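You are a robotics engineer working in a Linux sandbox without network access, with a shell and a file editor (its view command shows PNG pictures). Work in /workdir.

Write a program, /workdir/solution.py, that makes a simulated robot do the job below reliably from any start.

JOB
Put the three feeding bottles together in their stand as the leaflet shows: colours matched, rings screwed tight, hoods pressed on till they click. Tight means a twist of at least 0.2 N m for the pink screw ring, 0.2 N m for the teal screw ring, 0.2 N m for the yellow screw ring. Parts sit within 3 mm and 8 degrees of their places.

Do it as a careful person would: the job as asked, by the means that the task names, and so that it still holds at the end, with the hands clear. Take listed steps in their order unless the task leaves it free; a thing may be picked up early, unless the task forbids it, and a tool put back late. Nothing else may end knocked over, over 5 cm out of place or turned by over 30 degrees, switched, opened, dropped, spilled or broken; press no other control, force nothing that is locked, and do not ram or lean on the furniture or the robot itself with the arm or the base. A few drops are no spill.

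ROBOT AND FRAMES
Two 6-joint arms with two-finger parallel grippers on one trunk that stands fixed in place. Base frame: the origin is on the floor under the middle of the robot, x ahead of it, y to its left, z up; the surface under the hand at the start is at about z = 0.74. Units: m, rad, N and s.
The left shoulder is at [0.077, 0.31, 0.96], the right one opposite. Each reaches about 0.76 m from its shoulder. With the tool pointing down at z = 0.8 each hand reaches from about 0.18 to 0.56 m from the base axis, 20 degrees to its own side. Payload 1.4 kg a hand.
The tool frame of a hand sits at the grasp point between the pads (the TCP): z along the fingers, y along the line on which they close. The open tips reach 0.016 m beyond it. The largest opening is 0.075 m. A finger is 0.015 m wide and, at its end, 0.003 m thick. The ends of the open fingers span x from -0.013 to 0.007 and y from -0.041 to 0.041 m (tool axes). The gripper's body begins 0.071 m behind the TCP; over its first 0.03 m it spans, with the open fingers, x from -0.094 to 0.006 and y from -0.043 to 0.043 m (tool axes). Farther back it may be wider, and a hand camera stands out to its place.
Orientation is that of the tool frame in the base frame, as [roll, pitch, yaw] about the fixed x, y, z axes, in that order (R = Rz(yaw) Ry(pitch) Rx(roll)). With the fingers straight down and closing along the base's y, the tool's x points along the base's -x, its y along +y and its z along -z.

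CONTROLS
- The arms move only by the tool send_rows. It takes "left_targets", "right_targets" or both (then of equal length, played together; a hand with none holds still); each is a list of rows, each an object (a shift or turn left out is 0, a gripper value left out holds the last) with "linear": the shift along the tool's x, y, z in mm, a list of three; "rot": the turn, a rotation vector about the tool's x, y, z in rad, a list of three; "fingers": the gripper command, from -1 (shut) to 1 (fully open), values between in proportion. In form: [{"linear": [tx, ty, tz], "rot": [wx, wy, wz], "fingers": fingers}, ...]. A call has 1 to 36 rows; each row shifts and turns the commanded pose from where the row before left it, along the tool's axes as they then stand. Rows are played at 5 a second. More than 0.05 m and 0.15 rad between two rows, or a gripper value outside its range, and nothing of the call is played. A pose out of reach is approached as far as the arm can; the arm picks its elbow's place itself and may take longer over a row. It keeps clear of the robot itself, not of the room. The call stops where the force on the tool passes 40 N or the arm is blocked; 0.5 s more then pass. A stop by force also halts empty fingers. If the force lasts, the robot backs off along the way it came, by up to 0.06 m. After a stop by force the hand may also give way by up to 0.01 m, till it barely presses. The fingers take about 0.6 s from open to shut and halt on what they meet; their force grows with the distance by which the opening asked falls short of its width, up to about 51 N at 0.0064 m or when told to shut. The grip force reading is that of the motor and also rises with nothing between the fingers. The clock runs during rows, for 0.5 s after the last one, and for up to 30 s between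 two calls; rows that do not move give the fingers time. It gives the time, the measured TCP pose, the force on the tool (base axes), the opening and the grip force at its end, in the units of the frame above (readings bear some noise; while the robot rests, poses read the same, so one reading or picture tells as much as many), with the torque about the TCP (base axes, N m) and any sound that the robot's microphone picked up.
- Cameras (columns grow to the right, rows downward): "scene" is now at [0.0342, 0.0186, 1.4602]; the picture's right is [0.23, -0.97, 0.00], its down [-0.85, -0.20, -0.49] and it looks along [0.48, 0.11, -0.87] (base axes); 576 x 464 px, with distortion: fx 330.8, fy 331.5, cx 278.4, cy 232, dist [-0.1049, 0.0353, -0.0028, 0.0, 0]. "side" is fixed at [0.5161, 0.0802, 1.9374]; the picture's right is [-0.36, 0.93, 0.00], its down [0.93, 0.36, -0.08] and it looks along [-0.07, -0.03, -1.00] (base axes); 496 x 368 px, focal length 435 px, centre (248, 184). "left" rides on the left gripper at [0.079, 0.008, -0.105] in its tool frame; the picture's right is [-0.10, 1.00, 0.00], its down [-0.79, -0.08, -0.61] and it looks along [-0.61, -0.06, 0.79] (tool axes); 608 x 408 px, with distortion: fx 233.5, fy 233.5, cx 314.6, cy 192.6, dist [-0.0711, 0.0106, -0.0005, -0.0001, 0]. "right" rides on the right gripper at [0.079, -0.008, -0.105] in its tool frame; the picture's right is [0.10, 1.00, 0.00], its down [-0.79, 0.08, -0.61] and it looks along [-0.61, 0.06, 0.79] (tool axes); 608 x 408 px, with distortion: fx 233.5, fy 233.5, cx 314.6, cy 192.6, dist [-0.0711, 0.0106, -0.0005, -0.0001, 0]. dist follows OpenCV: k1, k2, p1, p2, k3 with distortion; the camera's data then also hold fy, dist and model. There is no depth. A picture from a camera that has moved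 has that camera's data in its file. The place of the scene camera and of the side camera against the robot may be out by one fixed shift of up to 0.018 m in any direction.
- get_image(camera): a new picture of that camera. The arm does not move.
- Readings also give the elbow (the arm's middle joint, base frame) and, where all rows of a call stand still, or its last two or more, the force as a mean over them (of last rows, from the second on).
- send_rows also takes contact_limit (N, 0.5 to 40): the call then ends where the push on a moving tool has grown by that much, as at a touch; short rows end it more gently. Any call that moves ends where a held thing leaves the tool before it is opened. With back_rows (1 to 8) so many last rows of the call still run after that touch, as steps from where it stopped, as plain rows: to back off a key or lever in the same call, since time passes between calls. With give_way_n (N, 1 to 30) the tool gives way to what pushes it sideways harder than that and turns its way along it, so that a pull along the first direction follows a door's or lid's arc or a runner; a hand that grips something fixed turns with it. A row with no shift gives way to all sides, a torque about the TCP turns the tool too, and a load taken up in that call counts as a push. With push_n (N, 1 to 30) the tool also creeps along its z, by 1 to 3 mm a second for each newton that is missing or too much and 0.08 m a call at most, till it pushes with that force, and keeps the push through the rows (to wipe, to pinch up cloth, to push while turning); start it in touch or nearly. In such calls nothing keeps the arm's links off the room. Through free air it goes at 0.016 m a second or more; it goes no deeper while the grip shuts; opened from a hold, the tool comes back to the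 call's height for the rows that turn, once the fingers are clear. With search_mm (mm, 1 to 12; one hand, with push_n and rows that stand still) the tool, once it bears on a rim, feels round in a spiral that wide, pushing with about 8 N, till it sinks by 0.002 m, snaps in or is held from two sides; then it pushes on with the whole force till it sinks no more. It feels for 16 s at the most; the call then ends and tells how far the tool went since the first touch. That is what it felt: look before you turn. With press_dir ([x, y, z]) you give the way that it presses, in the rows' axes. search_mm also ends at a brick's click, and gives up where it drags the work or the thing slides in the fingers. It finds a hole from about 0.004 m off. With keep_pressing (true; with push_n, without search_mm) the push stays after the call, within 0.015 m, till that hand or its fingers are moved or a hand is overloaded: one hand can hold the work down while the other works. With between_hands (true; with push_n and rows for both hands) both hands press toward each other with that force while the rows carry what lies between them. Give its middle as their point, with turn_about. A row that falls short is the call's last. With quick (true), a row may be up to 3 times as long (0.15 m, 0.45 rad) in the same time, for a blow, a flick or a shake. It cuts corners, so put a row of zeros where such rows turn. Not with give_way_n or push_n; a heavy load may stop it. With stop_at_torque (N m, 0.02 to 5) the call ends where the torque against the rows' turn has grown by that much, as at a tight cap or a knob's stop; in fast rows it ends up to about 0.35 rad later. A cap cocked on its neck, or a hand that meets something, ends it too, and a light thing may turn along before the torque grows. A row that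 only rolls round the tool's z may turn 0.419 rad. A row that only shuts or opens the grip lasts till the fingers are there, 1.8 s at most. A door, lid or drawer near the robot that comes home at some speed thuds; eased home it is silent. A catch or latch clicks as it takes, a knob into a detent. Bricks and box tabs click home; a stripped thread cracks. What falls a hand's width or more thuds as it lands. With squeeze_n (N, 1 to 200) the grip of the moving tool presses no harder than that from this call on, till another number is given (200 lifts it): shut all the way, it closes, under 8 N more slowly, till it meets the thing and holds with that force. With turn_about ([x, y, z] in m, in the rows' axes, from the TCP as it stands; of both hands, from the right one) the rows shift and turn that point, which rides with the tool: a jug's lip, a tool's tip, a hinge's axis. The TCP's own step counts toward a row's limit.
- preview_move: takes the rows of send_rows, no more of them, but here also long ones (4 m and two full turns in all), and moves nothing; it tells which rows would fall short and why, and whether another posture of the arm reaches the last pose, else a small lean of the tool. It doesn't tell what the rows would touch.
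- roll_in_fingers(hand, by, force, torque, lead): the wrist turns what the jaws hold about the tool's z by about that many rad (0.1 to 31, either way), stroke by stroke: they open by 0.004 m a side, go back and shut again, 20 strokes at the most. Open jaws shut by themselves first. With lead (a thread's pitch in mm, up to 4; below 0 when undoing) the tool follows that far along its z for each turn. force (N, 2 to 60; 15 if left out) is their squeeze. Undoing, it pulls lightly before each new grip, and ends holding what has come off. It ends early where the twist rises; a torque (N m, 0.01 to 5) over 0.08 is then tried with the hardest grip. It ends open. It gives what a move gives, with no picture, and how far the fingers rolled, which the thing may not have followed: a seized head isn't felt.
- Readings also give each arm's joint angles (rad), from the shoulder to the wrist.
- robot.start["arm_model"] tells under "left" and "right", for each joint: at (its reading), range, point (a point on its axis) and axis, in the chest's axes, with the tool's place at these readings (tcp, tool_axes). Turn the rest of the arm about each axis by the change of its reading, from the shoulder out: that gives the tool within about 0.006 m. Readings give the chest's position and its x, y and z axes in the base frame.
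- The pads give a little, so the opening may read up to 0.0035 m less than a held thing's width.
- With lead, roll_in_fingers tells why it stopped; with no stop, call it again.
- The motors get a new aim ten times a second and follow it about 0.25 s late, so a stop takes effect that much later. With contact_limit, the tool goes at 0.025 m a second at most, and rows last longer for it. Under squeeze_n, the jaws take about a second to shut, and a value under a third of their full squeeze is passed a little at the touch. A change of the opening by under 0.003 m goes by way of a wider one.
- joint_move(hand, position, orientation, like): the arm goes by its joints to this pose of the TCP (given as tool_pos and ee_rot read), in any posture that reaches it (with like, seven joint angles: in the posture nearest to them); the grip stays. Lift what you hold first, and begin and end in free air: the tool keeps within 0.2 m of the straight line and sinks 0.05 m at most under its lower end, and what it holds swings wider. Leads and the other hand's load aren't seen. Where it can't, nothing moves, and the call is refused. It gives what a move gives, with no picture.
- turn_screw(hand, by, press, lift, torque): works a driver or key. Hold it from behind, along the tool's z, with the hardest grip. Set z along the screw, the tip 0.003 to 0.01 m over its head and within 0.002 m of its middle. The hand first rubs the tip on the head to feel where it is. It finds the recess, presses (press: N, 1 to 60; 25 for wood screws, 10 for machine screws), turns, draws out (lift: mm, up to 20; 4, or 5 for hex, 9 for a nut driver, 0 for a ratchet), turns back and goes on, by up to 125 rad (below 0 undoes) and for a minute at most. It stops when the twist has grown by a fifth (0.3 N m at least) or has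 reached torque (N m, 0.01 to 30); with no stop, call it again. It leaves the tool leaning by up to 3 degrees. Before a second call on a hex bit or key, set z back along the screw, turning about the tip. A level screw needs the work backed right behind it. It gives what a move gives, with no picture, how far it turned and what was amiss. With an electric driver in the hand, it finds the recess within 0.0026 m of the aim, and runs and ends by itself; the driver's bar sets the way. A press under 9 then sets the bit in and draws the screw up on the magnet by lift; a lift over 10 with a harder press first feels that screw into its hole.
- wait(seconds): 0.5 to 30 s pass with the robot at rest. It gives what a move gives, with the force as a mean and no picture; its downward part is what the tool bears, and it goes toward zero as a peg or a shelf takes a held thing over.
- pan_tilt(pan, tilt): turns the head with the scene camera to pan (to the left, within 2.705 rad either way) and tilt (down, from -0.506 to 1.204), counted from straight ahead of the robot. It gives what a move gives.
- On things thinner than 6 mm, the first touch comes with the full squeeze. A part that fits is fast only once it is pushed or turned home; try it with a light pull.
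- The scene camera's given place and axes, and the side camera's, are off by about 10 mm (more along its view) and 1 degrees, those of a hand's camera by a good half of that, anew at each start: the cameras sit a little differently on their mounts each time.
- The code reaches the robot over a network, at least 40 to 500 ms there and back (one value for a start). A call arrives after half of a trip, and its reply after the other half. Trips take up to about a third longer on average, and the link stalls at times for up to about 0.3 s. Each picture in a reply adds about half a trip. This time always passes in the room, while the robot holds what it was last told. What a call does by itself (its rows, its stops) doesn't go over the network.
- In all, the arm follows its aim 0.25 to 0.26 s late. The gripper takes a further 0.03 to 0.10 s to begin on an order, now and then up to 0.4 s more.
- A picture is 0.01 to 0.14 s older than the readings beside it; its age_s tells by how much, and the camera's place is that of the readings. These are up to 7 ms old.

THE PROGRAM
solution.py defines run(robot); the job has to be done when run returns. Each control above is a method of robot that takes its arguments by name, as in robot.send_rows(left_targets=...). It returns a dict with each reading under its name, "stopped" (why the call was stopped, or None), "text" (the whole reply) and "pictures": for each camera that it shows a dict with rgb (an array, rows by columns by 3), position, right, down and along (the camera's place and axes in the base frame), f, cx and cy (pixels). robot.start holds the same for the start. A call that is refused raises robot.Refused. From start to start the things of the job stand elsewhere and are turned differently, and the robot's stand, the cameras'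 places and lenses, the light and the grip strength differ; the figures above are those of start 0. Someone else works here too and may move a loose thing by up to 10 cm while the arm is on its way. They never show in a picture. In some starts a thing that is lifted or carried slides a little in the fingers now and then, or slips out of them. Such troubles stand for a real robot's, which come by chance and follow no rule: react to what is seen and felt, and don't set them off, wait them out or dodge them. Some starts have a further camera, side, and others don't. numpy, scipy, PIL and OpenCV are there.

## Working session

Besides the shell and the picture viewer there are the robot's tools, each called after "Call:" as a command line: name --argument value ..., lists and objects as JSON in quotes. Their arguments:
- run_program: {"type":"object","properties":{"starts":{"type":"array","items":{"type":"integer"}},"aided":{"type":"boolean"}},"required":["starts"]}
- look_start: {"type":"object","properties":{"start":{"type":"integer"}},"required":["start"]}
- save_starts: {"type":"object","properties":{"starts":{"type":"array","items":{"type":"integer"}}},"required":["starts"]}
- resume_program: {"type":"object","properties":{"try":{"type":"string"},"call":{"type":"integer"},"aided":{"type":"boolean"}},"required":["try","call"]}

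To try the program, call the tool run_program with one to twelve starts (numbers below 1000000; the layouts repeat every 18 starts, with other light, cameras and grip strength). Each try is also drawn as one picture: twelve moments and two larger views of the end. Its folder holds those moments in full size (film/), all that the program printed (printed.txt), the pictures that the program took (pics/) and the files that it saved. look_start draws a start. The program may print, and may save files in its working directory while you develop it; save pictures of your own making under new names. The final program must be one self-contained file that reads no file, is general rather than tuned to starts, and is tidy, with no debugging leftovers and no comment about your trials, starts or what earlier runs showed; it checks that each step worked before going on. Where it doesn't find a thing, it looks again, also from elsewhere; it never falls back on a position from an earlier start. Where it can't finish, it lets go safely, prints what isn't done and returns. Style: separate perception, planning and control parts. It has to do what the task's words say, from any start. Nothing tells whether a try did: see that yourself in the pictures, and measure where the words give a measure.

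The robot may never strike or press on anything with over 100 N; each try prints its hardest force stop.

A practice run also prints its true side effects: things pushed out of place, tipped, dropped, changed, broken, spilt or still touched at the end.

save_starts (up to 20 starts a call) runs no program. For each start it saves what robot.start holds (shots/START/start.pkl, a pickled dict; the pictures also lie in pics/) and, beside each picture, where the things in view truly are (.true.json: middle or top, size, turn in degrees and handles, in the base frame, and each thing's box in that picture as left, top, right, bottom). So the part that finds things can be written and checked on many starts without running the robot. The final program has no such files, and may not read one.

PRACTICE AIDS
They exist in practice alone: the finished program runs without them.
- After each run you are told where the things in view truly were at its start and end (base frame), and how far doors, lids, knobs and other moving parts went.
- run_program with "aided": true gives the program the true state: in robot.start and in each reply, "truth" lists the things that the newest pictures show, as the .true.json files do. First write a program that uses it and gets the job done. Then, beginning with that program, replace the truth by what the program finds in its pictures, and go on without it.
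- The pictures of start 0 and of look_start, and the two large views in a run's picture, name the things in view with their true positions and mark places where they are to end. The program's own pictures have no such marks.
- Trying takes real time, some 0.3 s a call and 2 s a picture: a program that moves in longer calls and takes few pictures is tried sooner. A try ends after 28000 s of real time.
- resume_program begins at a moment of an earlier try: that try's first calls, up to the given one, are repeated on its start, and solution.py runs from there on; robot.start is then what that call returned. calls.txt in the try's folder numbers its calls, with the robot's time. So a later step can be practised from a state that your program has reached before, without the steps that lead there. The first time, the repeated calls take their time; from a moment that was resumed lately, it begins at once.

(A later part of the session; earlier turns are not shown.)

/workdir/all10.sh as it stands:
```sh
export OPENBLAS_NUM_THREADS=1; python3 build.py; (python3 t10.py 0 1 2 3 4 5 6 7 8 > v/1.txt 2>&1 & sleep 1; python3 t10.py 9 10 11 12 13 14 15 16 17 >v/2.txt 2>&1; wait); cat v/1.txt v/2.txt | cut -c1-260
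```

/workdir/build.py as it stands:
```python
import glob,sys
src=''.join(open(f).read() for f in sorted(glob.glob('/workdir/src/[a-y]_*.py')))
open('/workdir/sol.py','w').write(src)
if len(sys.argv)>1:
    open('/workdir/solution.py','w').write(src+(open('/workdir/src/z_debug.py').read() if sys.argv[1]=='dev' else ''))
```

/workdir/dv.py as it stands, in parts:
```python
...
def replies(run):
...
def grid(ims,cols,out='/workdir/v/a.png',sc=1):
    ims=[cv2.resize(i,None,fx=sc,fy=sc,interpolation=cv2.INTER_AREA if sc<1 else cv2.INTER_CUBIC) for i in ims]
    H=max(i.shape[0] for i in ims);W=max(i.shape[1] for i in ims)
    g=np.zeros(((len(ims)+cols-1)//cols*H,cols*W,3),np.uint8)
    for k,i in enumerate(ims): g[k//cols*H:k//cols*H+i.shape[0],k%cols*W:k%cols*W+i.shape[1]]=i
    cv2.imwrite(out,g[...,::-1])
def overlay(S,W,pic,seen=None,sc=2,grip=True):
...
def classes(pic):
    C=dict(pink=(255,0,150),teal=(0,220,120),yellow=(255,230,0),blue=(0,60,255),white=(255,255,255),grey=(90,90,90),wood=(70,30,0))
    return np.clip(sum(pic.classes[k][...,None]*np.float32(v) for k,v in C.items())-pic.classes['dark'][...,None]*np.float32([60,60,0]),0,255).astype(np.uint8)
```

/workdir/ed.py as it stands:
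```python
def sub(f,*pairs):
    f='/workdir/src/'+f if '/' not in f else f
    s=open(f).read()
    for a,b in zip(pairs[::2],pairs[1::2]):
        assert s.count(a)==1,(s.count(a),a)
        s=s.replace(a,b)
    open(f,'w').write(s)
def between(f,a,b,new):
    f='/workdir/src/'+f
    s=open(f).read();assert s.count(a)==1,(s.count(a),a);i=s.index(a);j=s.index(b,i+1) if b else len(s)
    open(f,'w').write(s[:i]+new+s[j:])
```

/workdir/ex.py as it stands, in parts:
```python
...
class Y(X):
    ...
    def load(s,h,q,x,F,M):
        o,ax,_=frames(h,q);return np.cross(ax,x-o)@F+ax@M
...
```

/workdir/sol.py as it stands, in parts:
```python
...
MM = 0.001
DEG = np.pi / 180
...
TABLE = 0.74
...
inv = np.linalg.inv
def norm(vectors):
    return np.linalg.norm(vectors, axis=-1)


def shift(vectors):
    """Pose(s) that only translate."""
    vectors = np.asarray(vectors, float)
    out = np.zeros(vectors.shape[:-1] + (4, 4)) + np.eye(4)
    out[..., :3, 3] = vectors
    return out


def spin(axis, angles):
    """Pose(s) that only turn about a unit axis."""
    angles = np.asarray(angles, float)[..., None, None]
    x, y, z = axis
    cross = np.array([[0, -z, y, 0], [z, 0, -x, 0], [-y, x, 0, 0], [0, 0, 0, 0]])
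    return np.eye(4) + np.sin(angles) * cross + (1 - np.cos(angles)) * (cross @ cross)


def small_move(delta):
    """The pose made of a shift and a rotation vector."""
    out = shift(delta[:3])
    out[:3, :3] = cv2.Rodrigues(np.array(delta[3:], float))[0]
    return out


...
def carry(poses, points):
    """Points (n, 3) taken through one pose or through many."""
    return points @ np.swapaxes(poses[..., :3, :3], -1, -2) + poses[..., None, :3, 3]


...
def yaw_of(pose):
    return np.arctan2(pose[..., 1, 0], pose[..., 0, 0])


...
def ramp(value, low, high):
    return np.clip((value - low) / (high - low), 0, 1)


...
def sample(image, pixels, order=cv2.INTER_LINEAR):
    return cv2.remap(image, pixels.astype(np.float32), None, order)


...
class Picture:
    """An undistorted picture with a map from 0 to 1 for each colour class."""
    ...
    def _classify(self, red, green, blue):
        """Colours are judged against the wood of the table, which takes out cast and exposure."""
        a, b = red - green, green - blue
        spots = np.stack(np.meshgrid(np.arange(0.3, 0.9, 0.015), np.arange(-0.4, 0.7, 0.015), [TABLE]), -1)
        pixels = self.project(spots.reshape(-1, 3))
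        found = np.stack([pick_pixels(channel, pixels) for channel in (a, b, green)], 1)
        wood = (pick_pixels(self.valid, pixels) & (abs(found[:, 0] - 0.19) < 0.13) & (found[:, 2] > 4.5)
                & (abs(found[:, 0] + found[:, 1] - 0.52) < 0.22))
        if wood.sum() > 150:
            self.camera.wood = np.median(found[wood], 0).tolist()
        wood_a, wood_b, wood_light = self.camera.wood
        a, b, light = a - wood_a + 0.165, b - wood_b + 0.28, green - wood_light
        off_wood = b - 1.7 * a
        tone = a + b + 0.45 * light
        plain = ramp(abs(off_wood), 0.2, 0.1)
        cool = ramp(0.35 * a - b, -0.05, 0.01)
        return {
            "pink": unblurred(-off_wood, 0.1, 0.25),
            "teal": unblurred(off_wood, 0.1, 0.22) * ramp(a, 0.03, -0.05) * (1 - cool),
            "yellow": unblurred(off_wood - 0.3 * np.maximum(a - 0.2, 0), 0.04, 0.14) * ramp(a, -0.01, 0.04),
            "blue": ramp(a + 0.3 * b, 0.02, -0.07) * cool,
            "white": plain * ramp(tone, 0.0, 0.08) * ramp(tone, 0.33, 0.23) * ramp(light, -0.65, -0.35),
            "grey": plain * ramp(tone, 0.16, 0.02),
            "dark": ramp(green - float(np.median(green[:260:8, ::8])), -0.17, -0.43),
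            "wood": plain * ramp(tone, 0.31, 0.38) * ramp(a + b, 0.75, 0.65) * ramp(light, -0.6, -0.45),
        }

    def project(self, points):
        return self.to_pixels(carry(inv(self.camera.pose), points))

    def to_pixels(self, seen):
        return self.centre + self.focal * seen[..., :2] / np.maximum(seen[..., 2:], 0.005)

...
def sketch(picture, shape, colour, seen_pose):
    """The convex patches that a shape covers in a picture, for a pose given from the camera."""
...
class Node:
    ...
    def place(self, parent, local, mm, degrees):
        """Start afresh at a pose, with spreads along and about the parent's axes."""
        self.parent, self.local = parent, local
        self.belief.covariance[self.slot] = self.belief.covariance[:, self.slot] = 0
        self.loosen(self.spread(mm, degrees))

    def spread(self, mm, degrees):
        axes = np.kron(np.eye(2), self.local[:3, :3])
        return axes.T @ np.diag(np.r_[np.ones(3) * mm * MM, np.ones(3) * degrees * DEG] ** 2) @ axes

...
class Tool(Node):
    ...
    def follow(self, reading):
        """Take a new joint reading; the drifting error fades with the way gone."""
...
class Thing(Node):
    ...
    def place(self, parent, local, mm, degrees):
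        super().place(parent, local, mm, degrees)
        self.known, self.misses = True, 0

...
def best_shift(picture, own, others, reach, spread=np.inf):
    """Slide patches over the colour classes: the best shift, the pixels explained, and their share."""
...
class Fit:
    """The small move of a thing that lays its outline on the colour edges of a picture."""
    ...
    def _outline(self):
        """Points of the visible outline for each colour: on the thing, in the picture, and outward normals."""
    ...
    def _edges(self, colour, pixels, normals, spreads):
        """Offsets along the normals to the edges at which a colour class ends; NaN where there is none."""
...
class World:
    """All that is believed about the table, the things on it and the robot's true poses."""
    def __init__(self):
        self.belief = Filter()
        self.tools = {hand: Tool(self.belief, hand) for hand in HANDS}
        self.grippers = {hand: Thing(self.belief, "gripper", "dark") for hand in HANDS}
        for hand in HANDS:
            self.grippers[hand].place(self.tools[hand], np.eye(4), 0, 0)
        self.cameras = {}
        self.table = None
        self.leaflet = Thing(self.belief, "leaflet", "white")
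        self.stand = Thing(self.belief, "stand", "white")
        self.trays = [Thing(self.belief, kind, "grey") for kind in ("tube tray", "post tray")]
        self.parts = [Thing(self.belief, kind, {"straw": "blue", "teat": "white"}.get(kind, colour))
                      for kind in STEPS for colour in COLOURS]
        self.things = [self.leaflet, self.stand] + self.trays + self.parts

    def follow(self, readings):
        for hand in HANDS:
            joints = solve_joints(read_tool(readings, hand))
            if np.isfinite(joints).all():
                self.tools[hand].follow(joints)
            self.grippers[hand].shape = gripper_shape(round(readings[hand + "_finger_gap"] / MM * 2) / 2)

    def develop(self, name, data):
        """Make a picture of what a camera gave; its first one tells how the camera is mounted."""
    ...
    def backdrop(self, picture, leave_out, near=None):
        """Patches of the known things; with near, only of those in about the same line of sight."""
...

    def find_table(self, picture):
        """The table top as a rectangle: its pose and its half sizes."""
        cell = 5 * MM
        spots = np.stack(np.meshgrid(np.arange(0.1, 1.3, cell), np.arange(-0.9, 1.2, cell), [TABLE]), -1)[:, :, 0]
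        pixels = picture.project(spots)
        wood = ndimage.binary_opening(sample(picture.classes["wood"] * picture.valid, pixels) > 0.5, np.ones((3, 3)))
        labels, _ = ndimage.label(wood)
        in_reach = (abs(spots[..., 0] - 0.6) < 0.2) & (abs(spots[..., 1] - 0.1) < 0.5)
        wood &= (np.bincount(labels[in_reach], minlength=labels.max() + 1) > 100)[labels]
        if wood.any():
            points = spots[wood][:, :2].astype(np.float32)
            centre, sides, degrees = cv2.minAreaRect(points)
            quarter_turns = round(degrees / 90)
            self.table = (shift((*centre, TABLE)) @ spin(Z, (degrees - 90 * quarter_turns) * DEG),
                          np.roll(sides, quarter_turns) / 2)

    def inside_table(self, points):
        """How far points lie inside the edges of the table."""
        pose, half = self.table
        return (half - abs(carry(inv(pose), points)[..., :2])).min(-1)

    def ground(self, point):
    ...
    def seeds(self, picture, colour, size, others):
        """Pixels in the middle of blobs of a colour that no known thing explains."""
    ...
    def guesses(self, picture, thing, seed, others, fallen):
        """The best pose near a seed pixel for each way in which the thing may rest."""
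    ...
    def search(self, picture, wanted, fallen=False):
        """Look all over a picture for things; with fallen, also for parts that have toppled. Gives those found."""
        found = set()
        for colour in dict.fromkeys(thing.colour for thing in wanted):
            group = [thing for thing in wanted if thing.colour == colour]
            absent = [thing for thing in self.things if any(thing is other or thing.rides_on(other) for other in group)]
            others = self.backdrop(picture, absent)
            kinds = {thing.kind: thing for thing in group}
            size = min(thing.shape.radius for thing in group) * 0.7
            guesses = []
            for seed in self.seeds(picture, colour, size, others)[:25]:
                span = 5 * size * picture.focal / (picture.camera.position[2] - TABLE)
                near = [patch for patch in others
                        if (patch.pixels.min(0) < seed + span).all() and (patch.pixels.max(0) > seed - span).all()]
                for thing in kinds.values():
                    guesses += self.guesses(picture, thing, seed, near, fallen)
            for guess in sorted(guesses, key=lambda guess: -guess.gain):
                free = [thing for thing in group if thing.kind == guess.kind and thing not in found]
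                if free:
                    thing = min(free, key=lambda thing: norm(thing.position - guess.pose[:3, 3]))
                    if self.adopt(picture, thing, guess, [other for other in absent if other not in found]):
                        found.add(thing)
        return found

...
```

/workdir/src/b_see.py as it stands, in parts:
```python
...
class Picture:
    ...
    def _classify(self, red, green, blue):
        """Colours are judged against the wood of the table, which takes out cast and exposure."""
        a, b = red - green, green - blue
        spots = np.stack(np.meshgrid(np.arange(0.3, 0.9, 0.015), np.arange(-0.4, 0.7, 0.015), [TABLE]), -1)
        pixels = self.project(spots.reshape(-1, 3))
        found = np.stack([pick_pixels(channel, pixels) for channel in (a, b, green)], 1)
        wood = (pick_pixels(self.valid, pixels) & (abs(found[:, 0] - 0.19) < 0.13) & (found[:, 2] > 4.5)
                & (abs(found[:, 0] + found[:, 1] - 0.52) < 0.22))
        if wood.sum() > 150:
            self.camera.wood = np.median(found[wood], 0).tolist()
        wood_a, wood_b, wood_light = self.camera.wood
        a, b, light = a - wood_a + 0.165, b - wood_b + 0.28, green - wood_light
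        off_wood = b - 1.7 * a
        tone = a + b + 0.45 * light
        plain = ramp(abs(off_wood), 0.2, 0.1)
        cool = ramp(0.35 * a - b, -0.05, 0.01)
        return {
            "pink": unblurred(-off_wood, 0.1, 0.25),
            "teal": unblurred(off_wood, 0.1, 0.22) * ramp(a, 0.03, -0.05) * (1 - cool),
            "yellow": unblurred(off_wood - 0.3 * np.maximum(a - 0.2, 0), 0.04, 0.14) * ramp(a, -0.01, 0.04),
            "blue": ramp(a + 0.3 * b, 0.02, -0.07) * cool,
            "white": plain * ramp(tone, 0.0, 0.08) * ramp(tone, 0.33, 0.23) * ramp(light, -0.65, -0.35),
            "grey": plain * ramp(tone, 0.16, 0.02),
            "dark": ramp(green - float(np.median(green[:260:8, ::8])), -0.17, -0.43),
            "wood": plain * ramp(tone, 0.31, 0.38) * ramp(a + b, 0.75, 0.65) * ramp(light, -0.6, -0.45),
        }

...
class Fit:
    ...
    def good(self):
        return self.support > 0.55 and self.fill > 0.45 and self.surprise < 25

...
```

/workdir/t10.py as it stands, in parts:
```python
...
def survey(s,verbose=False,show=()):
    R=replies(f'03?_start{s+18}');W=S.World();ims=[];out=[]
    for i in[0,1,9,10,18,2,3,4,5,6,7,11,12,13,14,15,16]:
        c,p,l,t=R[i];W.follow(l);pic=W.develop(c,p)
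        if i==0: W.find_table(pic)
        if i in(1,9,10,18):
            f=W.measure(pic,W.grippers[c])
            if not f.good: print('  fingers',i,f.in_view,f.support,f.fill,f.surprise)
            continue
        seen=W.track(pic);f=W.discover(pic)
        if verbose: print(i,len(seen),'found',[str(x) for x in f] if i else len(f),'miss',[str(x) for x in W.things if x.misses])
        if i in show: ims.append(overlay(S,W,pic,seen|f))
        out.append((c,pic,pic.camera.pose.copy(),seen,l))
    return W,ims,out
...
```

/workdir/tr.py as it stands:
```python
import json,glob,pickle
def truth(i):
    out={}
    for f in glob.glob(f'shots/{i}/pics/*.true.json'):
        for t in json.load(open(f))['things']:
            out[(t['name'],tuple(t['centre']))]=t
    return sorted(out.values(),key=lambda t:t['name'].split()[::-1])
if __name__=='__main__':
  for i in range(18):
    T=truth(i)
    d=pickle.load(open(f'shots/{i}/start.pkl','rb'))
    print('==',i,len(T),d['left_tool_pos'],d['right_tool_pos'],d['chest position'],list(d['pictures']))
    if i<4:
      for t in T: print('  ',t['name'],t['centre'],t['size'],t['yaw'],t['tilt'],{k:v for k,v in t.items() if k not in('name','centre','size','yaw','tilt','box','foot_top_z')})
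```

View /workdir/start0/pics/000_scene.png

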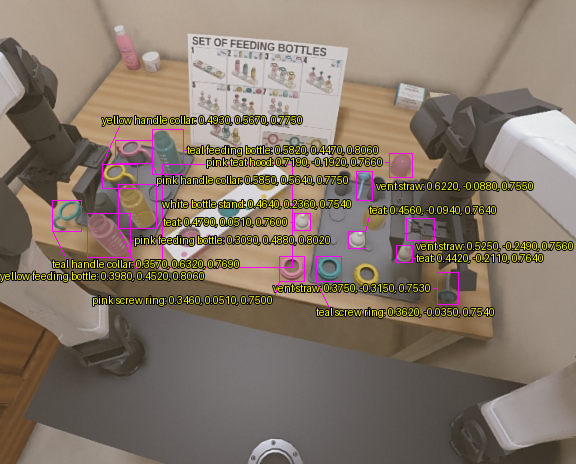

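```bash
cd /workdir && cat > t17.py <<'EOF'
from t10 import *
from sol import *
ims=[]
for s,k,c,p in((6,'straw','blue',[.463,-.386,.753]),(16,'bottle','yellow',[.379,.149,.8])):
    W,_,out=survey(s);th=[t for t in W.things if t.kind==k and t.colour==c and not t.known][0];row=[]
    for n,pic,pose,seen,l in out:
        W.follow(l);u=pic.project(np.array([p]))[0]
        if (u<30).any() or (u>pic.size-30).any() or len(row)>=5 or (n=='left')!=(p[1]>0) and n!='scene': continue
        oth=W.backdrop(pic,[th]);sd=W.seeds(pic,c,th.shape.radius*.7,oth);sd=min(sd+[u+99],key=lambda a:norm(a-u));G=list(W.guesses(pic,th,sd,oth,False))
        r=''
        for g in G:
            th.place(None,g.pose,(20,20,g.rest[2]),(g.rest[1],g.rest[1],8));f=Fit(pic,th,oth,th.spread((20,20,g.rest[2]),(g.rest[1],g.rest[1],8)));th.known=False;r=np.round([g.gain,f.in_view,f.support,f.fill,f.surprise],2)
        print(s,n,(sd-u).round(),r,W.inside_table(np.array([p])))
        row.append(np.r_[tuple(cv2.resize(cv2.getRectSubPix(i,(100,75),tuple(u)),None,fx=2,fy=2) for i in(pic.rgb,classes(pic)))])
    ims+=row+[row[0]*0]*(5-len(row))
    c,p,l,t=replies(f'03?_start{dict(teat=20,straw=22,bottle=28)[k]}')[18];W=World();W.follow(l);pic=W.develop(c,p);ims.append(np.r_[pic.rgb[150:300,230:430],np.dstack([pic.classes['dark'][150:300,230:430]*255]*3).astype(np.uint8)])
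grid(ims,6)
EOF
export OPENBLAS_NUM_THREADS=1; python3 t17.py
```

```text
6 scene [5. 8.] [106.37   1.     0.94   0.66   0.22] [0.1425]
6 right [ -7. -11.] [219.12   0.77   0.96   0.71   1.1 ] [0.1425]
6 right [-41. -94.]  [0.1425]
6 right [-21.  -3.]  [0.1425]
16 scene [-4. -3.] [173.33   1.     0.53   0.59   0.13] [0.064]
16 left [-1.  9.] [1675.6     1.      0.45    0.76    0.04] [0.064]
16 left [-17.  15.] [3668.29    0.95    0.42    0.72    0.29] [0.064]
16 left [ 8. -2.]  [0.064]
```

View /workdir/v/a.png

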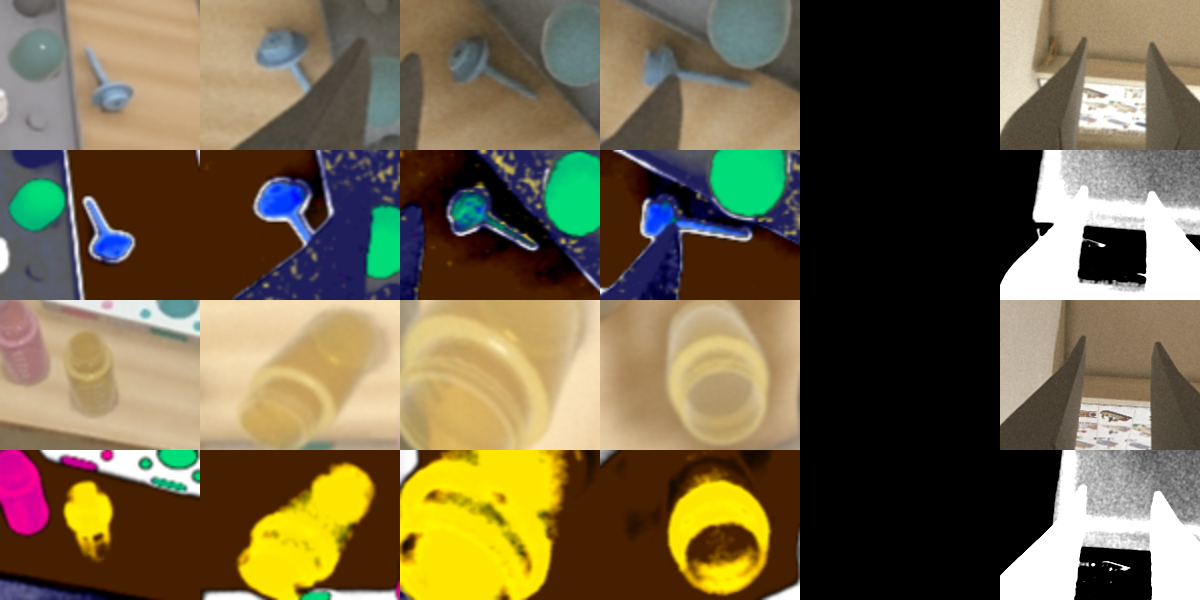

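```bash
cd /workdir && cat >> dv.py <<'EOF'
def showfit(S,fit,size=(130,100),sc=3):
    pic=fit.picture;u=pic.to_pixels((fit.start@S.small_move(fit.delta))[:3,3]);o=u-(np.array(size)-1)/2
    im=cv2.resize(cv2.getRectSubPix(pic.rgb,size,tuple(map(float,u))),None,fx=sc,fy=sc,interpolation=cv2.INTER_CUBIC)
    for c,P,px,n in fit._outline():
        e=fit._edges(c,px,n,np.ones(len(px))*1.5)
        for p,d,k in zip(px,n,e):
            cv2.circle(im,tuple((((p-o+.5)*sc-.5)).round().astype(int).tolist()),1,(0,0,255) if np.isnan(k) else (0,160,0) if abs(k)<1 else (255,0,0),-1)
            if abs(k)>=1: cv2.circle(im,tuple((((p+k*d-o+.5)*sc-.5)).round().astype(int).tolist()),1,(0,0,0),-1)
    cv2.putText(im,'%.2f %.2f %.2f %.0f'%(fit.in_view,fit.support,fit.fill,fit.surprise),(2,12),0,.42,(0,0,0),3);cv2.putText(im,'%.2f %.2f %.2f %.0f'%(fit.in_view,fit.support,fit.fill,fit.surprise),(2,12),0,.42,(255,255,255),1)
    return im
EOF
cat > t18.py <<'EOF'
from t10 import *
from sol import *
ims=[]
oa=World.adopt
def adopt(self,pic,th,g,ab):
    if th.kind==K and th.colour==C:
        own=sketch(pic,th.shape,th.colour,inv(pic.camera.pose)@g.pose);print(g.pose[:3,3].round(3),round(g.gain),best_shift(pic,own,self.backdrop(pic,ab),1))
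    return oa(self,pic,th,g,ab)
World.adopt=adopt
om=World.measure
def measure(self,pic,th,slack=0.):
    f=om(self,pic,th,slack)
    if th.kind==K and th.colour==C and not f.good and f.in_view>.5: ims.append(showfit(S,f,(130,130),2))
    return f
World.measure=measure
for s,K,C in((6,'straw','blue'),(16,'bottle','yellow')): survey(s)
grid(ims[:10],5)
EOF
export OPENBLAS_NUM_THREADS=1; python3 t18.py
```

```text
[ 0.474 -0.386  0.754] 106 (array([0., 0.]), np.float32(106.36861), np.float64(0.3366095144537431))
[0.499 0.104 0.754] 27 (array([0., 0.]), np.float32(23.604658), np.float64(0.10352920231066252))
[0.492 0.105 0.754] 256 (array([0., 0.]), np.float32(255.64262), np.float64(0.5404706636392541))
[ 0.625 -0.377  0.754] 83 (array([0., 0.]), np.float32(82.69621), np.float64(0.2536693643207199))
[ 0.463 -0.416  0.754] 585 (array([1., 0.]), np.float32(585.01587), np.float64(0.6400611259744255))
[0.383 0.169 0.802] 181 (array([ 0., -1.]), np.float32(-208.57967), np.float64(-0.22696372811501123))
[0.382 0.16  0.802] 1688 (array([0., 0.]), np.float32(1687.7302), np.float64(0.5315685746801181))
[0.382 0.163 0.802] 3638 (array([0., 0.]), np.float32(3638.446), np.float64(0.41768408275994434))
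[0.38  0.156 0.802] 766 (array([0., 0.]), np.float32(766.2521), np.float64(0.2002749804483305))
[0.381 0.163 0.802] 716 (array([0., 0.]), np.float32(715.72375), np.float64(0.26035785917890597))
```

View /workdir/v/a.png

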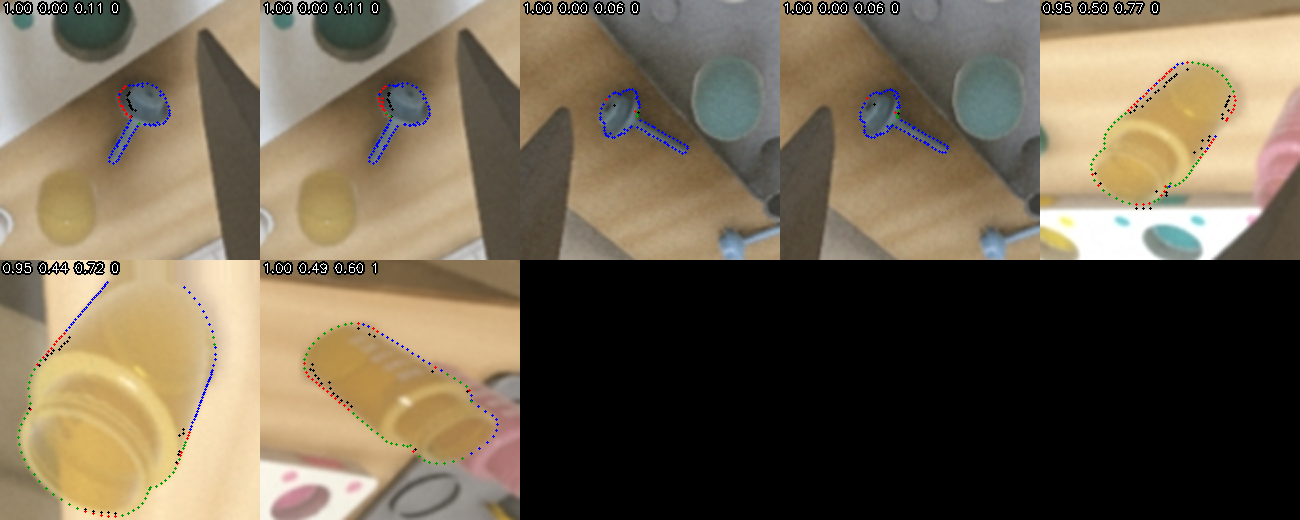

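```bash
cd /workdir && python3 - <<'EOF'
from ed import *
sub('b_see.py',"thing = min(free, key=lambda thing: norm(thing.position - guess.pose[:3, 3]))","thing = min(free, key=lambda thing: norm(thing.position - guess.pose[:3, 3]) if thing.known else 0.11)")
EOF
cat > t19.py <<'EOF'
from t10 import *
from sol import *
D=[]
for s in map(int,sys.argv[2:]):
    W,_,out=survey(s)
    for n,pic,pose,seen,l in out:
        W.follow(l)
        L=np.log(cv2.GaussianBlur(pic.rgb.astype(np.float32),(0,0),.7)+6);Picture._classify(pic,*cv2.split(L));wa,wb,wl=pic.camera.wood
        F=np.dstack([L[...,0]-L[...,1]-wa+.165,L[...,1]-L[...,2]-wb+.28,L[...,1]-wl])
        T=[t for t in W.things+list(W.grippers.values()) if t.known];P=[(p,i) for i,t in enumerate(T) for p in sketch(pic,t.shape,t.colour,inv(pose)@t.pose)]
        lab=np.full(pic.valid.shape,255,np.uint8)
        for p,i in sorted(P,key=lambda x:-x[0].depth): cv2.fillConvexPoly(lab,(p.pixels*16).astype(np.int32),i if p.colour==T[i].colour else 254,shift=4)
        for i,t in enumerate(T):
            m=cv2.erode(((lab==i)&pic.valid).astype(np.uint8),np.ones((5,5)))>0
            if m.sum()>15: X_=F[m];D.append((s,n,str(t),X_[np.random.randint(0,len(X_),25)]))
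pickle.dump(D,open(f'v/col{sys.argv[1]}.pkl','wb'))
EOF
export OPENBLAS_NUM_THREADS=1; python3 build.py; (python3 t19.py a 0 2 4 6 8 10 & sleep 1; python3 t19.py b 11 12 13 14 16 17; wait)
cat > t20.py <<'EOF'
import pickle,numpy as np,cv2
D=pickle.load(open('v/cola.pkl','rb'))+pickle.load(open('v/colb.pkl','rb'))
C={'grey tube tray':(150,150,150),'white stand':(0,0,0),'white teat':(255,120,0),'teal hood':(0,220,220),'teal bottle':(0,200,0),'teal ring':(0,100,0),'blue straw':(0,0,255)}
im=np.full((440,1320,3),255,np.uint8)
for k,(f,lo,hi) in enumerate([(lambda a,b,l:.35*a-b,-.4,.3),(lambda a,b,l:a+.3*b,-.5,.3),(lambda a,b,l:b-1.7*a,-.3,.9)]):
    for v in np.arange(-1,1,.1):
        x=int((v-lo)/(hi-lo)*420)
        if 0<=x<420: im[:,k*440+x]=(220,220,220) if abs(v)>.01 else (255,0,0)
    for v in np.arange(-1.5,.6,.5): im[int((.6-v)*200),:]=(220,220,220) if abs(v)>.01 else (255,0,0)
    for n,c in C.items():
        X=np.concatenate([d[3] for d in D if d[2]==n]);x=((f(*X.T)-lo)/(hi-lo)*420).astype(int).clip(0,419)+k*440;y=((.6-X[:,2])*200).astype(int).clip(0,439);im[y,x]=c
cv2.imwrite('v/a.png',im[...,::-1])
EOF
python3 t20.py
```

```text
  fingers 18 0.9705882352941176 0.45714285714285713 0.9625949 0.03209192051153985
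  fingers 18 0.9411764705882353 0.5 0.97191995 0.14337095286451043
```

View /workdir/v/a.png

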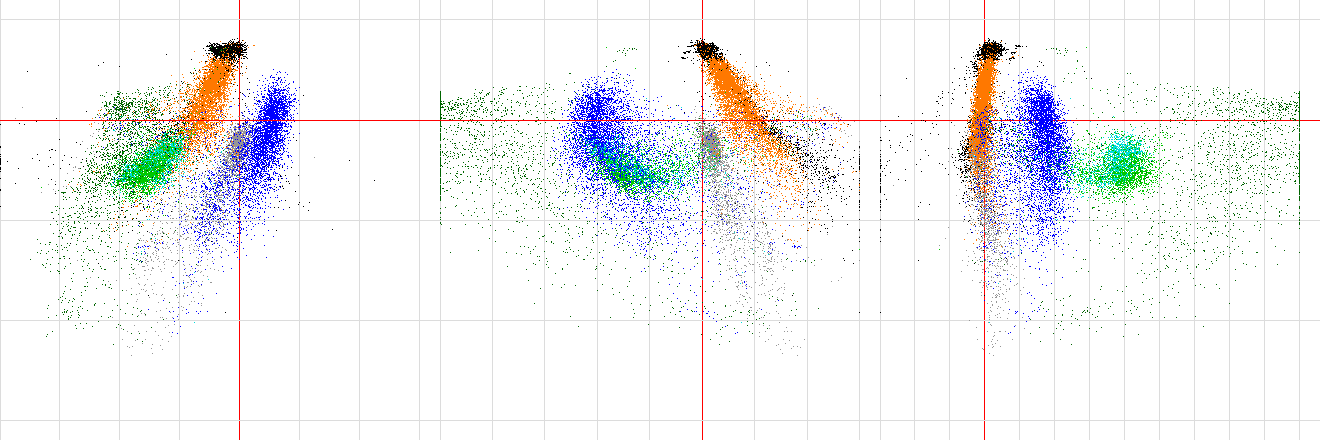

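```bash
cd /workdir && python3 - <<'EOF'
from ed import *
sub('b_see.py',"cool = ramp(0.35 * a - b, -0.05, 0.01)","cool = ramp(0.35 * a - b - 0.24 * light, -0.045, 0.0)",
'ramp(a + 0.3 * b, 0.02, -0.07) * cool','ramp(a + 0.3 * b + 0.13 * light, 0.0, -0.08) * cool',
'ramp(green - float(np.median(green[:260:8, ::8])), -0.17, -0.43)','ramp(green - cv2.blur(green, (21, 21)), 0.1, -0.1)',
'''        return self.support > 0.55 and self.fill > 0.45 and self.surprise < 25''',
'''        faint = self.thing.colour == "yellow" and self.thing.kind in ("bottle", "hood") or self.thing.kind == "leaflet"
        return self.support > (0.38 if faint else 0.55) and self.fill > (0.35 if faint else 0.45) and self.surprise < 25''')
EOF
cat >> t10.py <<'EOF'
    pickle.dump(W,open(f'v/W{s}.pkl','wb'));c,p,l,t=replies(f'03?_start{s+18}')[0];W.follow(l);pic=W.develop(c,p);im=overlay(S,W,pic,sc=1,grip=False)
    for tr in W.trays:
        for q in S.sketch(pic,tr.shape,'grey',np.linalg.inv(pic.camera.pose)@tr.pose):
            if not q.sharp and q.points[:,2].max()>.03: cv2.polylines(im,[q.pixels.round().astype(np.int32)],True,(255,0,0))
    cv2.polylines(im,[pic.project(S.carry(W.table[0],np.array([[1,1,0],[1,-1,0],[-1,-1,0],[-1,1,0]])*np.r_[W.table[1],0])).astype(np.int32)],True,(0,255,0));cv2.imwrite(f'v/o{s}.png',im[...,::-1])
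EOF
bash all10.sh; python3 -c "
from dv import *
grid([cv2.imread(f'v/o{s}.png')[30:400,30:600,::-1] for s in range(9)],3);grid([cv2.imread(f'v/o{s}.png')[30:400,30:600,::-1] for s in range(9,18)],3,'v/b.png')"
```

```text
  fingers 10 0.9411764705882353 0.2653061224489796 0.5583709 3.007576687632012
  fingers 18 0.9411764705882353 0.3 0.6083683 7.652400355005683
0 11s [ 3. -0. -2.] rms [0.3 1.1 0.6] MISSING [] [('teal bottle', [1.0, 2.0, -4.0]), ('yellow bottle', [-1.0, 2.0, -4.0]), ('pink collar', [1.0, 2.0, -4.0])]
1 13s [-2.  2. -6.] rms [0.4 1.1 0.3] MISSING [] []
2 17s [ 5. -0.  9.] rms [0.5 0.8 0.4] MISSING [] [('white teat', [-157.0, -47.0, 4.0])]
3 11s [-5.  3. -7.] rms [0.3 0.6 0.4] MISSING [] []
4 13s [ 7. -2. -6.] rms [0.2 0.5 0.3] MISSING [] []
5 11s [-5. 13. -7.] rms [0.2 0.4 0.3] MISSING [] [('teal collar', [1.0, 3.0, -2.0])]
  fingers 10 0.9558823529411765 0.48484848484848486 0.60174966 0.6382830401966139
6 15s [ 3.  2. -4.] rms [0.4 1.  0.3] MISSING [] []
7 17s [-2.  5. -3.] rms [0.2 0.7 0.3] MISSING [] []
8 10s [ 5.  1. -5.] rms [0.2 0.5 0.4] MISSING [] []
9 16s [ 8. -1.  1.] rms [0.7 1.  0.4] MISSING [] []
  fingers 10 0.9485294117647058 0.5208333333333334 0.60007495 5.780670429075714
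10 16s [ 4.  3. -1.] rms [0.6 1.9 0.3] MISSING [] [('teal collar', [-1.0, 3.0, -0.0])]
11 12s [  2.   8. -20.] rms [0.5 0.5 0.3] MISSING [] []
12 12s [ -1.  -1. -19.] rms [0.2 0.4 0.3] MISSING [] []
13 19s [ 1.  9. -1.] rms [0.4 0.5 0.4] MISSING ['blue straw'] [('blue straw', [12.0, 120.0, 0.0])]
  fingers 1 0.9411764705882353 0.5490196078431373 0.6141257 2.460709279143515
  fingers 10 0.9485294117647058 0.45098039215686275 0.56633186 9.276668980957892
  fingers 18 0.9485294117647058 0.375 0.57284045 6.073968949858652
14 12s [-5. -5. -3.] rms [0.3 0.5 0.4] MISSING [] []
15 13s [ 1. -3.  0.] rms [0.2 0.4 0.4] MISSING [] []
16 14s [ 2.  7. 11.] rms [0.9 0.9 0.5] MISSING [] []
17 12s [0. 5. 4.] rms [0.2 1.1 0.4] MISSING [] []
```

View /workdir/v/a.png

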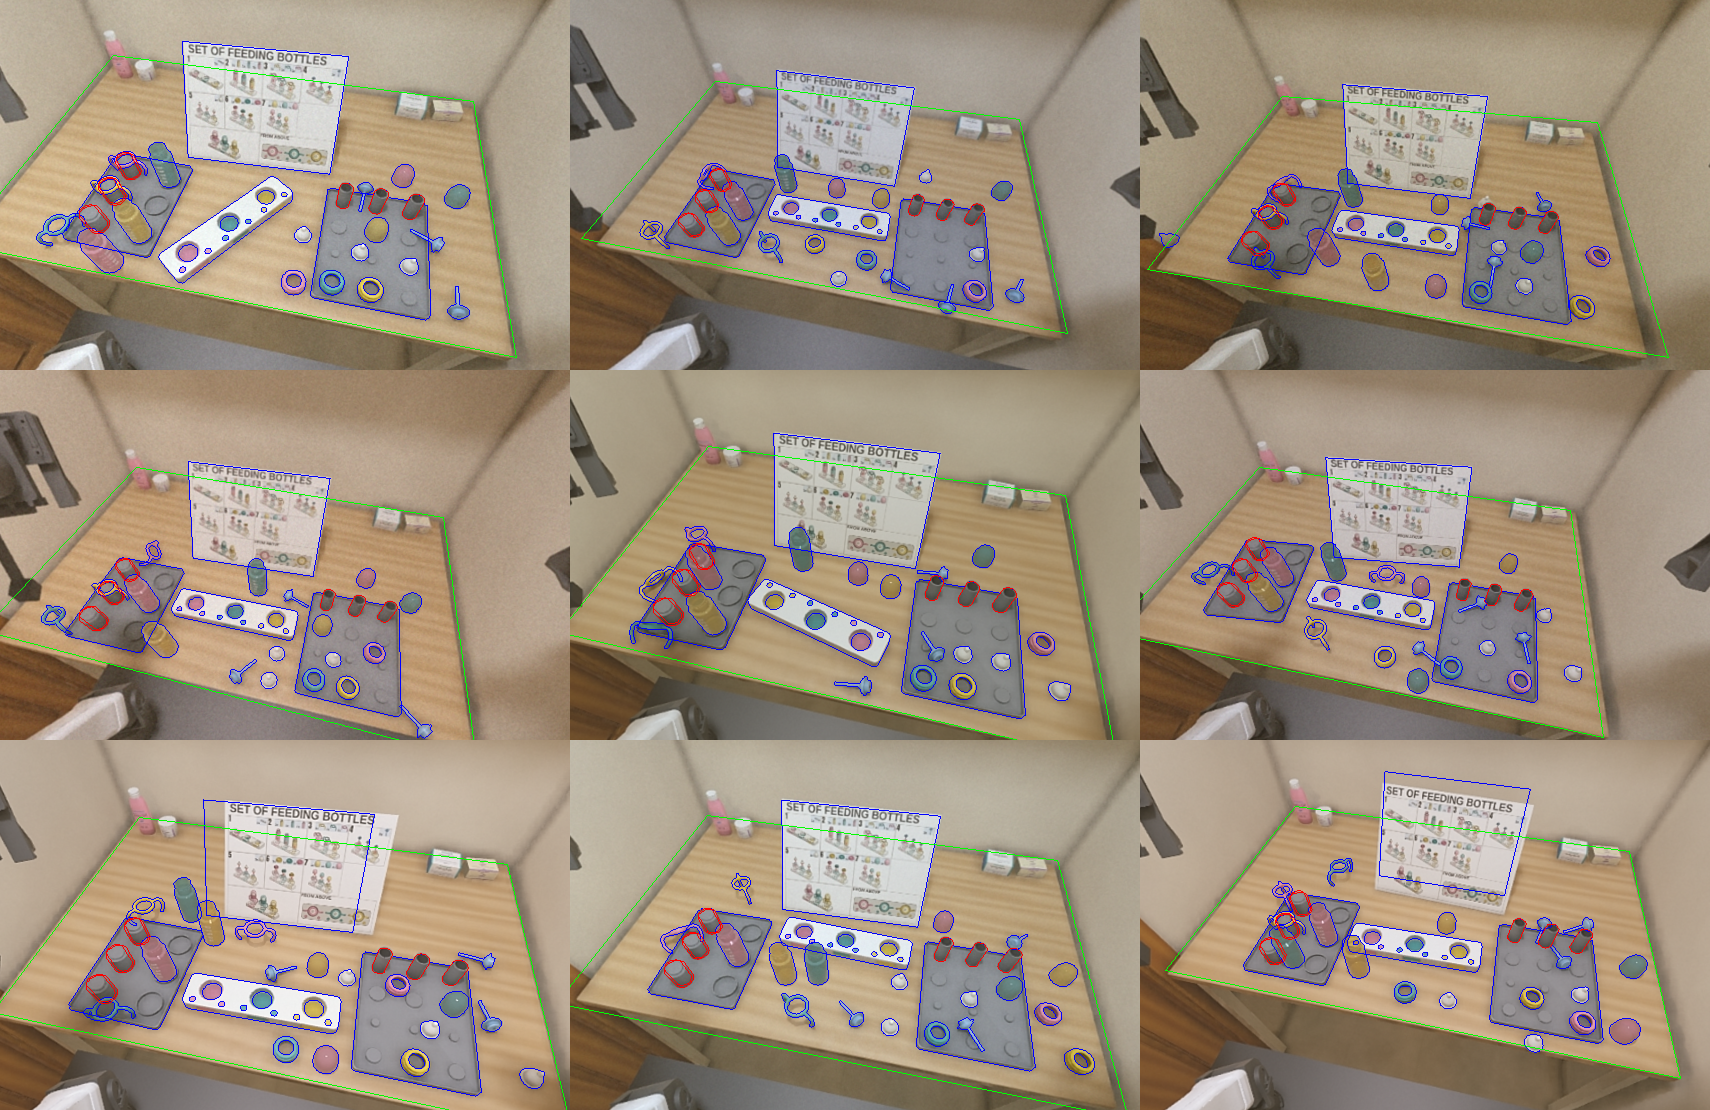

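```bash
cd /workdir && python3 - <<'EOF'
from ed import *
sub('b_see.py','ramp(green - cv2.blur(green, (21, 21)), 0.1, -0.1),',
'''(ramp(green - float(np.median(green[:260:8, ::8])), -0.17, -0.43)
                     * ramp(cv2.dilate(cv2.blur(green, (5, 5)), np.ones((31, 31), np.uint8)) - green, 0.1, 0.25)),''',
' or self.thing.kind == "leaflet"\n','\n',
'''        return {
            "pink"''','''        white = plain * ramp(tone, 0.0, 0.08) * ramp(tone, 0.33, 0.23) * ramp(light, -0.65, -0.35)
        return {
            "pink"''',
'''"white": plain * ramp(tone, 0.0, 0.08) * ramp(tone, 0.33, 0.23) * ramp(light, -0.65, -0.35),''',
'''"white": white,
            "paper": cv2.morphologyEx(ramp(a + b, 0.34, 0.24) * ramp(light, -0.4, -0.2), cv2.MORPH_CLOSE, np.ones((13, 13))),''',
'"leaflet", "white")','"leaflet", "paper")')
sub('b_see.py','''        white = plain * ramp(tone, 0.0, 0.08) * ramp(tone, 0.33, 0.23) * ramp(light, -0.65, -0.35)
''','','"white": white,','"white": plain * ramp(tone, 0.0, 0.08) * ramp(tone, 0.33, 0.23) * ramp(light, -0.65, -0.35),')
between('b_see.py','    def find_table','    def inside_table','''    def find_table(self, picture):
        """The table top as the rectangle that holds the most wood: its pose and its half sizes."""
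        xs, ys = np.arange(0.05, 1.3, 5 * MM), np.arange(-0.9, 1.2, 5 * MM)
        spots = np.stack(np.meshgrid(xs, ys, [TABLE], indexing="ij"), -1)[:, :, 0]

        def best_run(evidence):
            total = np.cumsum(evidence)
            end = np.argmax(total - np.minimum.accumulate(total))
            return slice(np.argmin(total[:end + 1]), end + 1)

        def rectangle(turn):
            pixels = picture.project(carry(turn, spots))
            wood = sample((2 * picture.classes["wood"] - 1) * picture.valid, pixels) - 0.05
            across = best_run(wood[abs(xs - 0.65) < 0.3].sum(0))
            along = best_run(wood[:, across].sum(1) + 0.3 * len(ys[across]))
            corners = np.c_[xs[along][[0, -1]], ys[across][[0, -1]], [TABLE] * 2]
            return wood[along, across].sum(), turn @ shift(corners.mean(0)), np.ptp(corners, axis=0)[:2] / 2

        self.table = max(map(rectangle, spin(Z, np.arange(-20, 20, 0.5) * DEG)), key=lambda tried: tried[0])[1:]

''')
EOF
cat > t21.py <<'EOF'
from t10 import *
from sol import *
ims=[]
for s in range(18):
    R=replies(f'03?_start{s+18}');W=World();c,p,l,t=R[0];W.follow(l);pic=W.develop(c,p);W.find_table(pic);W.search(pic,[W.leaflet]);f=W.measure(pic,W.leaflet) if W.leaflet.known else None
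    im=overlay(S,W,pic,sc=1,grip=False);cv2.polylines(im,[pic.project(S.carry(W.table[0],np.array([[1,1,0],[1,-1,0],[-1,-1,0],[-1,1,0]])*np.r_[W.table[1],0])).astype(np.int32)],True,(0,255,0));ims.append(im[30:420,10:600])
    F=[]
    for i in(1,9,10,18):
        c,p,l,t=R[i];W.follow(l);g=W.measure(W.develop(c,p),W.grippers[c]);F+=[g.support,g.fill]
    print(s,W.table[0][:2,3].round(2),round(yaw_of(W.table[0])/DEG,1),(2*W.table[1]).round(2),f and (round(float(f.support),2),carry(inv(W.table[0]),W.leaflet.position)[0,:2].round(2),round((yaw_of(W.leaflet.pose)-yaw_of(W.table[0]))/DEG)),np.round(F,2))
grid(ims,5,sc=.5)
EOF
export OPENBLAS_NUM_THREADS=1; python3 build.py; python3 t21.py; sed -i "s/for s,K,C in(.*): survey/for s,K,C in((13,'straw','blue'),): survey/" t18.py; python3 t18.py; python3 -c "
from tr import *
print([t['centre'] for t in truth(13) if 'straw' in t['name']])"
```

```text
0 [0.68 0.77] 0.0 [0.79 0.23] None [0.97 0.95 0.9  0.94 0.47 0.81 0.78 0.9 ]
1 [0.69 0.78] 0.0 [0.8 0.2] None [0.95 0.92 0.89 0.92 0.74 0.93 0.77 0.95]
2 [0.61 0.76] 1.0 [0.79 0.19] None [0.88 0.88 0.66 0.95 0.69 0.92 0.79 0.93]
3 [0.59 0.76] -2.0 [0.81 0.3 ] None [0.97 0.93 0.76 0.96 0.91 0.93 0.74 0.95]
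4 [0.65 0.64] -1.5 [0.81 0.34] None [0.92 0.86 0.83 0.9  0.71 0.92 0.65 0.94]
5 [ 0.77 -0.21] -11.0 [0.41 0.43] None [0.96 0.9  0.76 0.95 0.96 0.87 0.79 0.93]
6 [0.6  0.67] -1.0 [0.74 0.18] None [0.96 0.91 0.86 0.91 0.82 0.85 0.85 0.92]
7 [0.66 0.71] -1.0 [0.79 0.21] None [0.94 0.9  0.92 0.9  0.82 0.89 0.81 0.93]
8 [0.72 0.67] -2.5 [0.75 0.19] None [0.93 0.88 0.72 0.83 0.81 0.94 0.8  0.93]
9 [0.73 0.71] 0.0 [0.8 0.2] None [0.95 0.84 0.8  0.86 0.69 0.87 0.77 0.92]
10 [ 0.8  -0.19] 2.5 [0.45 0.46] None [0.94 0.92 0.78 0.95 0.48 0.78 0.73 0.92]
11 [ 0.73 -0.3 ] -12.0 [0.41 0.43] None [0.93 0.87 0.67 0.92 0.75 0.93 0.79 0.95]
12 [0.6  0.65] -0.5 [0.76 0.29] None [0.92 0.92 0.81 0.93 0.87 0.92 0.87 0.94]
13 [0.65 0.7 ] -1.5 [0.75 0.19] None [0.95 0.93 0.9  0.88 0.74 0.96 0.7  0.94]
14 [0.61 0.61] -1.0 [0.81 0.3 ] None [0.95 0.95 0.87 0.95 0.43 0.56 0.8  0.94]
15 [ 0.73 -0.25] -12.5 [0.54 0.52] None [0.89 0.87 0.84 0.92 0.78 0.95 0.71 0.95]
16 [0.7  0.66] 0.5 [0.76 0.19] None [0.97 0.85 0.8  0.83 0.88 0.9  0.84 0.93]
17 [0.66 0.72] -0.5 [0.76 0.17] None [0.96 0.93 0.9  0.93 0.85 0.85 0.83 0.91]
[[0.599, 0.124, 0.753], [0.569, -0.195, 0.757], [0.581, -0.075, 0.758]]Traceback (most recent call last):
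  File "/workdir/t18.py", line 17, in <module>
    grid(ims[:10],5)
    ~~~~^^^^^^^^^^^^
  File "/workdir/dv.py", line 15, in grid
    H=max(i.shape[0] for i in ims);W=max(i.shape[1] for i in ims)
ValueError: max() iterable argument is empty
```

```bash
cd /workdir && python3 - <<'EOF'
from ed import *
sub('b_see.py','''            wood = sample((2 * picture.classes["wood"] - 1) * picture.valid, pixels) - 0.05
''','''            wood = sample(evidence, pixels)
''','''            along = best_run(wood[:, across].sum(1) + 0.3 * len(ys[across]))''','''            along = best_run(wood[:, across].sum(1))''',
'''        def best_run(evidence):
            total = np.cumsum(evidence)''','''        def best_run(values):
            total = np.cumsum(values - 1)''',
'''indexing="ij"), -1)[:, :, 0]
''','''indexing="ij"), -1)[:, :, 0]
        covered = np.maximum(picture.classes["grey"], picture.classes["paper"])
        evidence = (np.maximum(picture.classes["wood"], 0.4 * covered) - 0.5) * picture.valid
''')
EOF
export OPENBLAS_NUM_THREADS=1; python3 build.py; python3 t21.py; cp v/a.png v/b.png; python3 t18.py
```

```text
0 [0.7  0.23] 0.0 [0.83 1.32] (0.9, array([ 0.02, -0.02]), 4) [0.97 0.95 0.9  0.94 0.47 0.81 0.78 0.9 ]
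1 [0.71 0.19] 0.0 [0.84 1.37] (0.85, array([0.02, 0.  ]), 2) [0.95 0.92 0.89 0.92 0.74 0.93 0.77 0.95]
2 [0.66 0.17] 1.5 [0.85 1.37] (0.85, array([-0.01,  0.  ]), 1) [0.88 0.88 0.66 0.95 0.69 0.92 0.79 0.93]
3 [0.59 0.23] -0.5 [0.81 1.35] None [0.97 0.93 0.76 0.96 0.91 0.93 0.74 0.95]
4 [0.64 0.15] -0.5 [0.81 1.3 ] (0.94, array([ 0.02, -0.  ]), 0) [0.92 0.86 0.83 0.9  0.71 0.92 0.65 0.94]
5 [0.61 0.26] 0.0 [0.79 1.31] None [0.96 0.9  0.76 0.95 0.96 0.87 0.79 0.93]
6 [0.63 0.11] -0.5 [0.8  1.29] None [0.96 0.91 0.86 0.91 0.82 0.85 0.85 0.92]
7 [0.68 0.13] 0.0 [0.84 1.36] None [0.94 0.9  0.92 0.9  0.82 0.89 0.81 0.93]
8 [0.74 0.12] -1.0 [0.81 1.31] (1.0, array([ 0.03, -0.02]), -2) [0.93 0.88 0.72 0.83 0.81 0.94 0.8  0.93]
9 [0.76 0.13] 0.5 [0.85 1.36] (0.64, array([0.1 , 0.01]), 1) [0.95 0.84 0.8  0.86 0.69 0.87 0.77 0.92]
10 [0.61 0.24] 0.5 [0.8  1.32] None [0.94 0.92 0.78 0.95 0.48 0.78 0.73 0.92]
11 [0.58 0.16] -0.5 [0.79 1.29] None [0.93 0.87 0.67 0.92 0.75 0.93 0.79 0.95]
12 [0.63 0.15] 0.5 [0.81 1.3 ] (1.0, array([0.01, 0.03]), 5) [0.92 0.92 0.81 0.93 0.87 0.92 0.87 0.94]
13 [0.67 0.14] -0.5 [0.78 1.3 ] (0.7, array([ 0.01, -0.03]), 0) [0.95 0.93 0.9  0.88 0.74 0.96 0.7  0.94]
14 [0.61 0.11] 0.5 [0.8  1.31] None [0.95 0.95 0.87 0.95 0.43 0.56 0.8  0.94]
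15 [0.63 0.16] 1.0 [0.82 1.31] None [0.89 0.87 0.84 0.92 0.78 0.95 0.71 0.95]
16 [0.74 0.1 ] 0.5 [0.83 1.31] (0.94, array([ 0.02, -0.06]), 3) [0.97 0.85 0.8  0.83 0.88 0.9  0.84 0.93]
17 [0.69 0.14] 0.5 [0.81 1.32] (0.77, array([ 0.04, -0.01]), 0) [0.96 0.93 0.9  0.93 0.85 0.85 0.83 0.91]
[ 0.573 -0.182  0.758] 110 (array([0., 0.]), np.float32(109.77411), np.float64(0.8131415473090278))
[ 0.583 -0.124  0.758] 31 (array([0., 0.]), np.float32(23.74088), np.float64(0.17985514438513553))
[0.378 0.424 0.758] 28 (array([0., 0.]), np.float32(28.948954), np.float64(0.18093096017837523))
[ 0.592 -0.068  0.754] 18 (array([0., 0.]), np.float32(18.233042), np.float64(0.14134140901787337))
[ 0.583 -0.236  0.758] 364 (array([0., 0.]), np.float32(363.50983), np.float64(0.8132210887251817))
[ 0.59  -0.078  0.754] 191 (array([0., 0.]), np.float32(190.88673), np.float64(0.5485250977264053))
[ 0.59  -0.078  0.754] 191 (array([ 1., -1.]), np.float32(-18.470013), np.float64(-0.05322770220401995))
[0.598 0.136 0.754] 82 (array([0., 0.]), np.float32(83.09295), np.float64(0.29258080603371206))
[ 0.577 -0.187  0.758] 160 (array([0., 0.]), np.float32(160.44984), np.float64(0.6316923006313053))
[0.605 0.129 0.754] 207 (array([0., 0.]), np.float32(206.7576), np.float64(0.572735730961089))
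```

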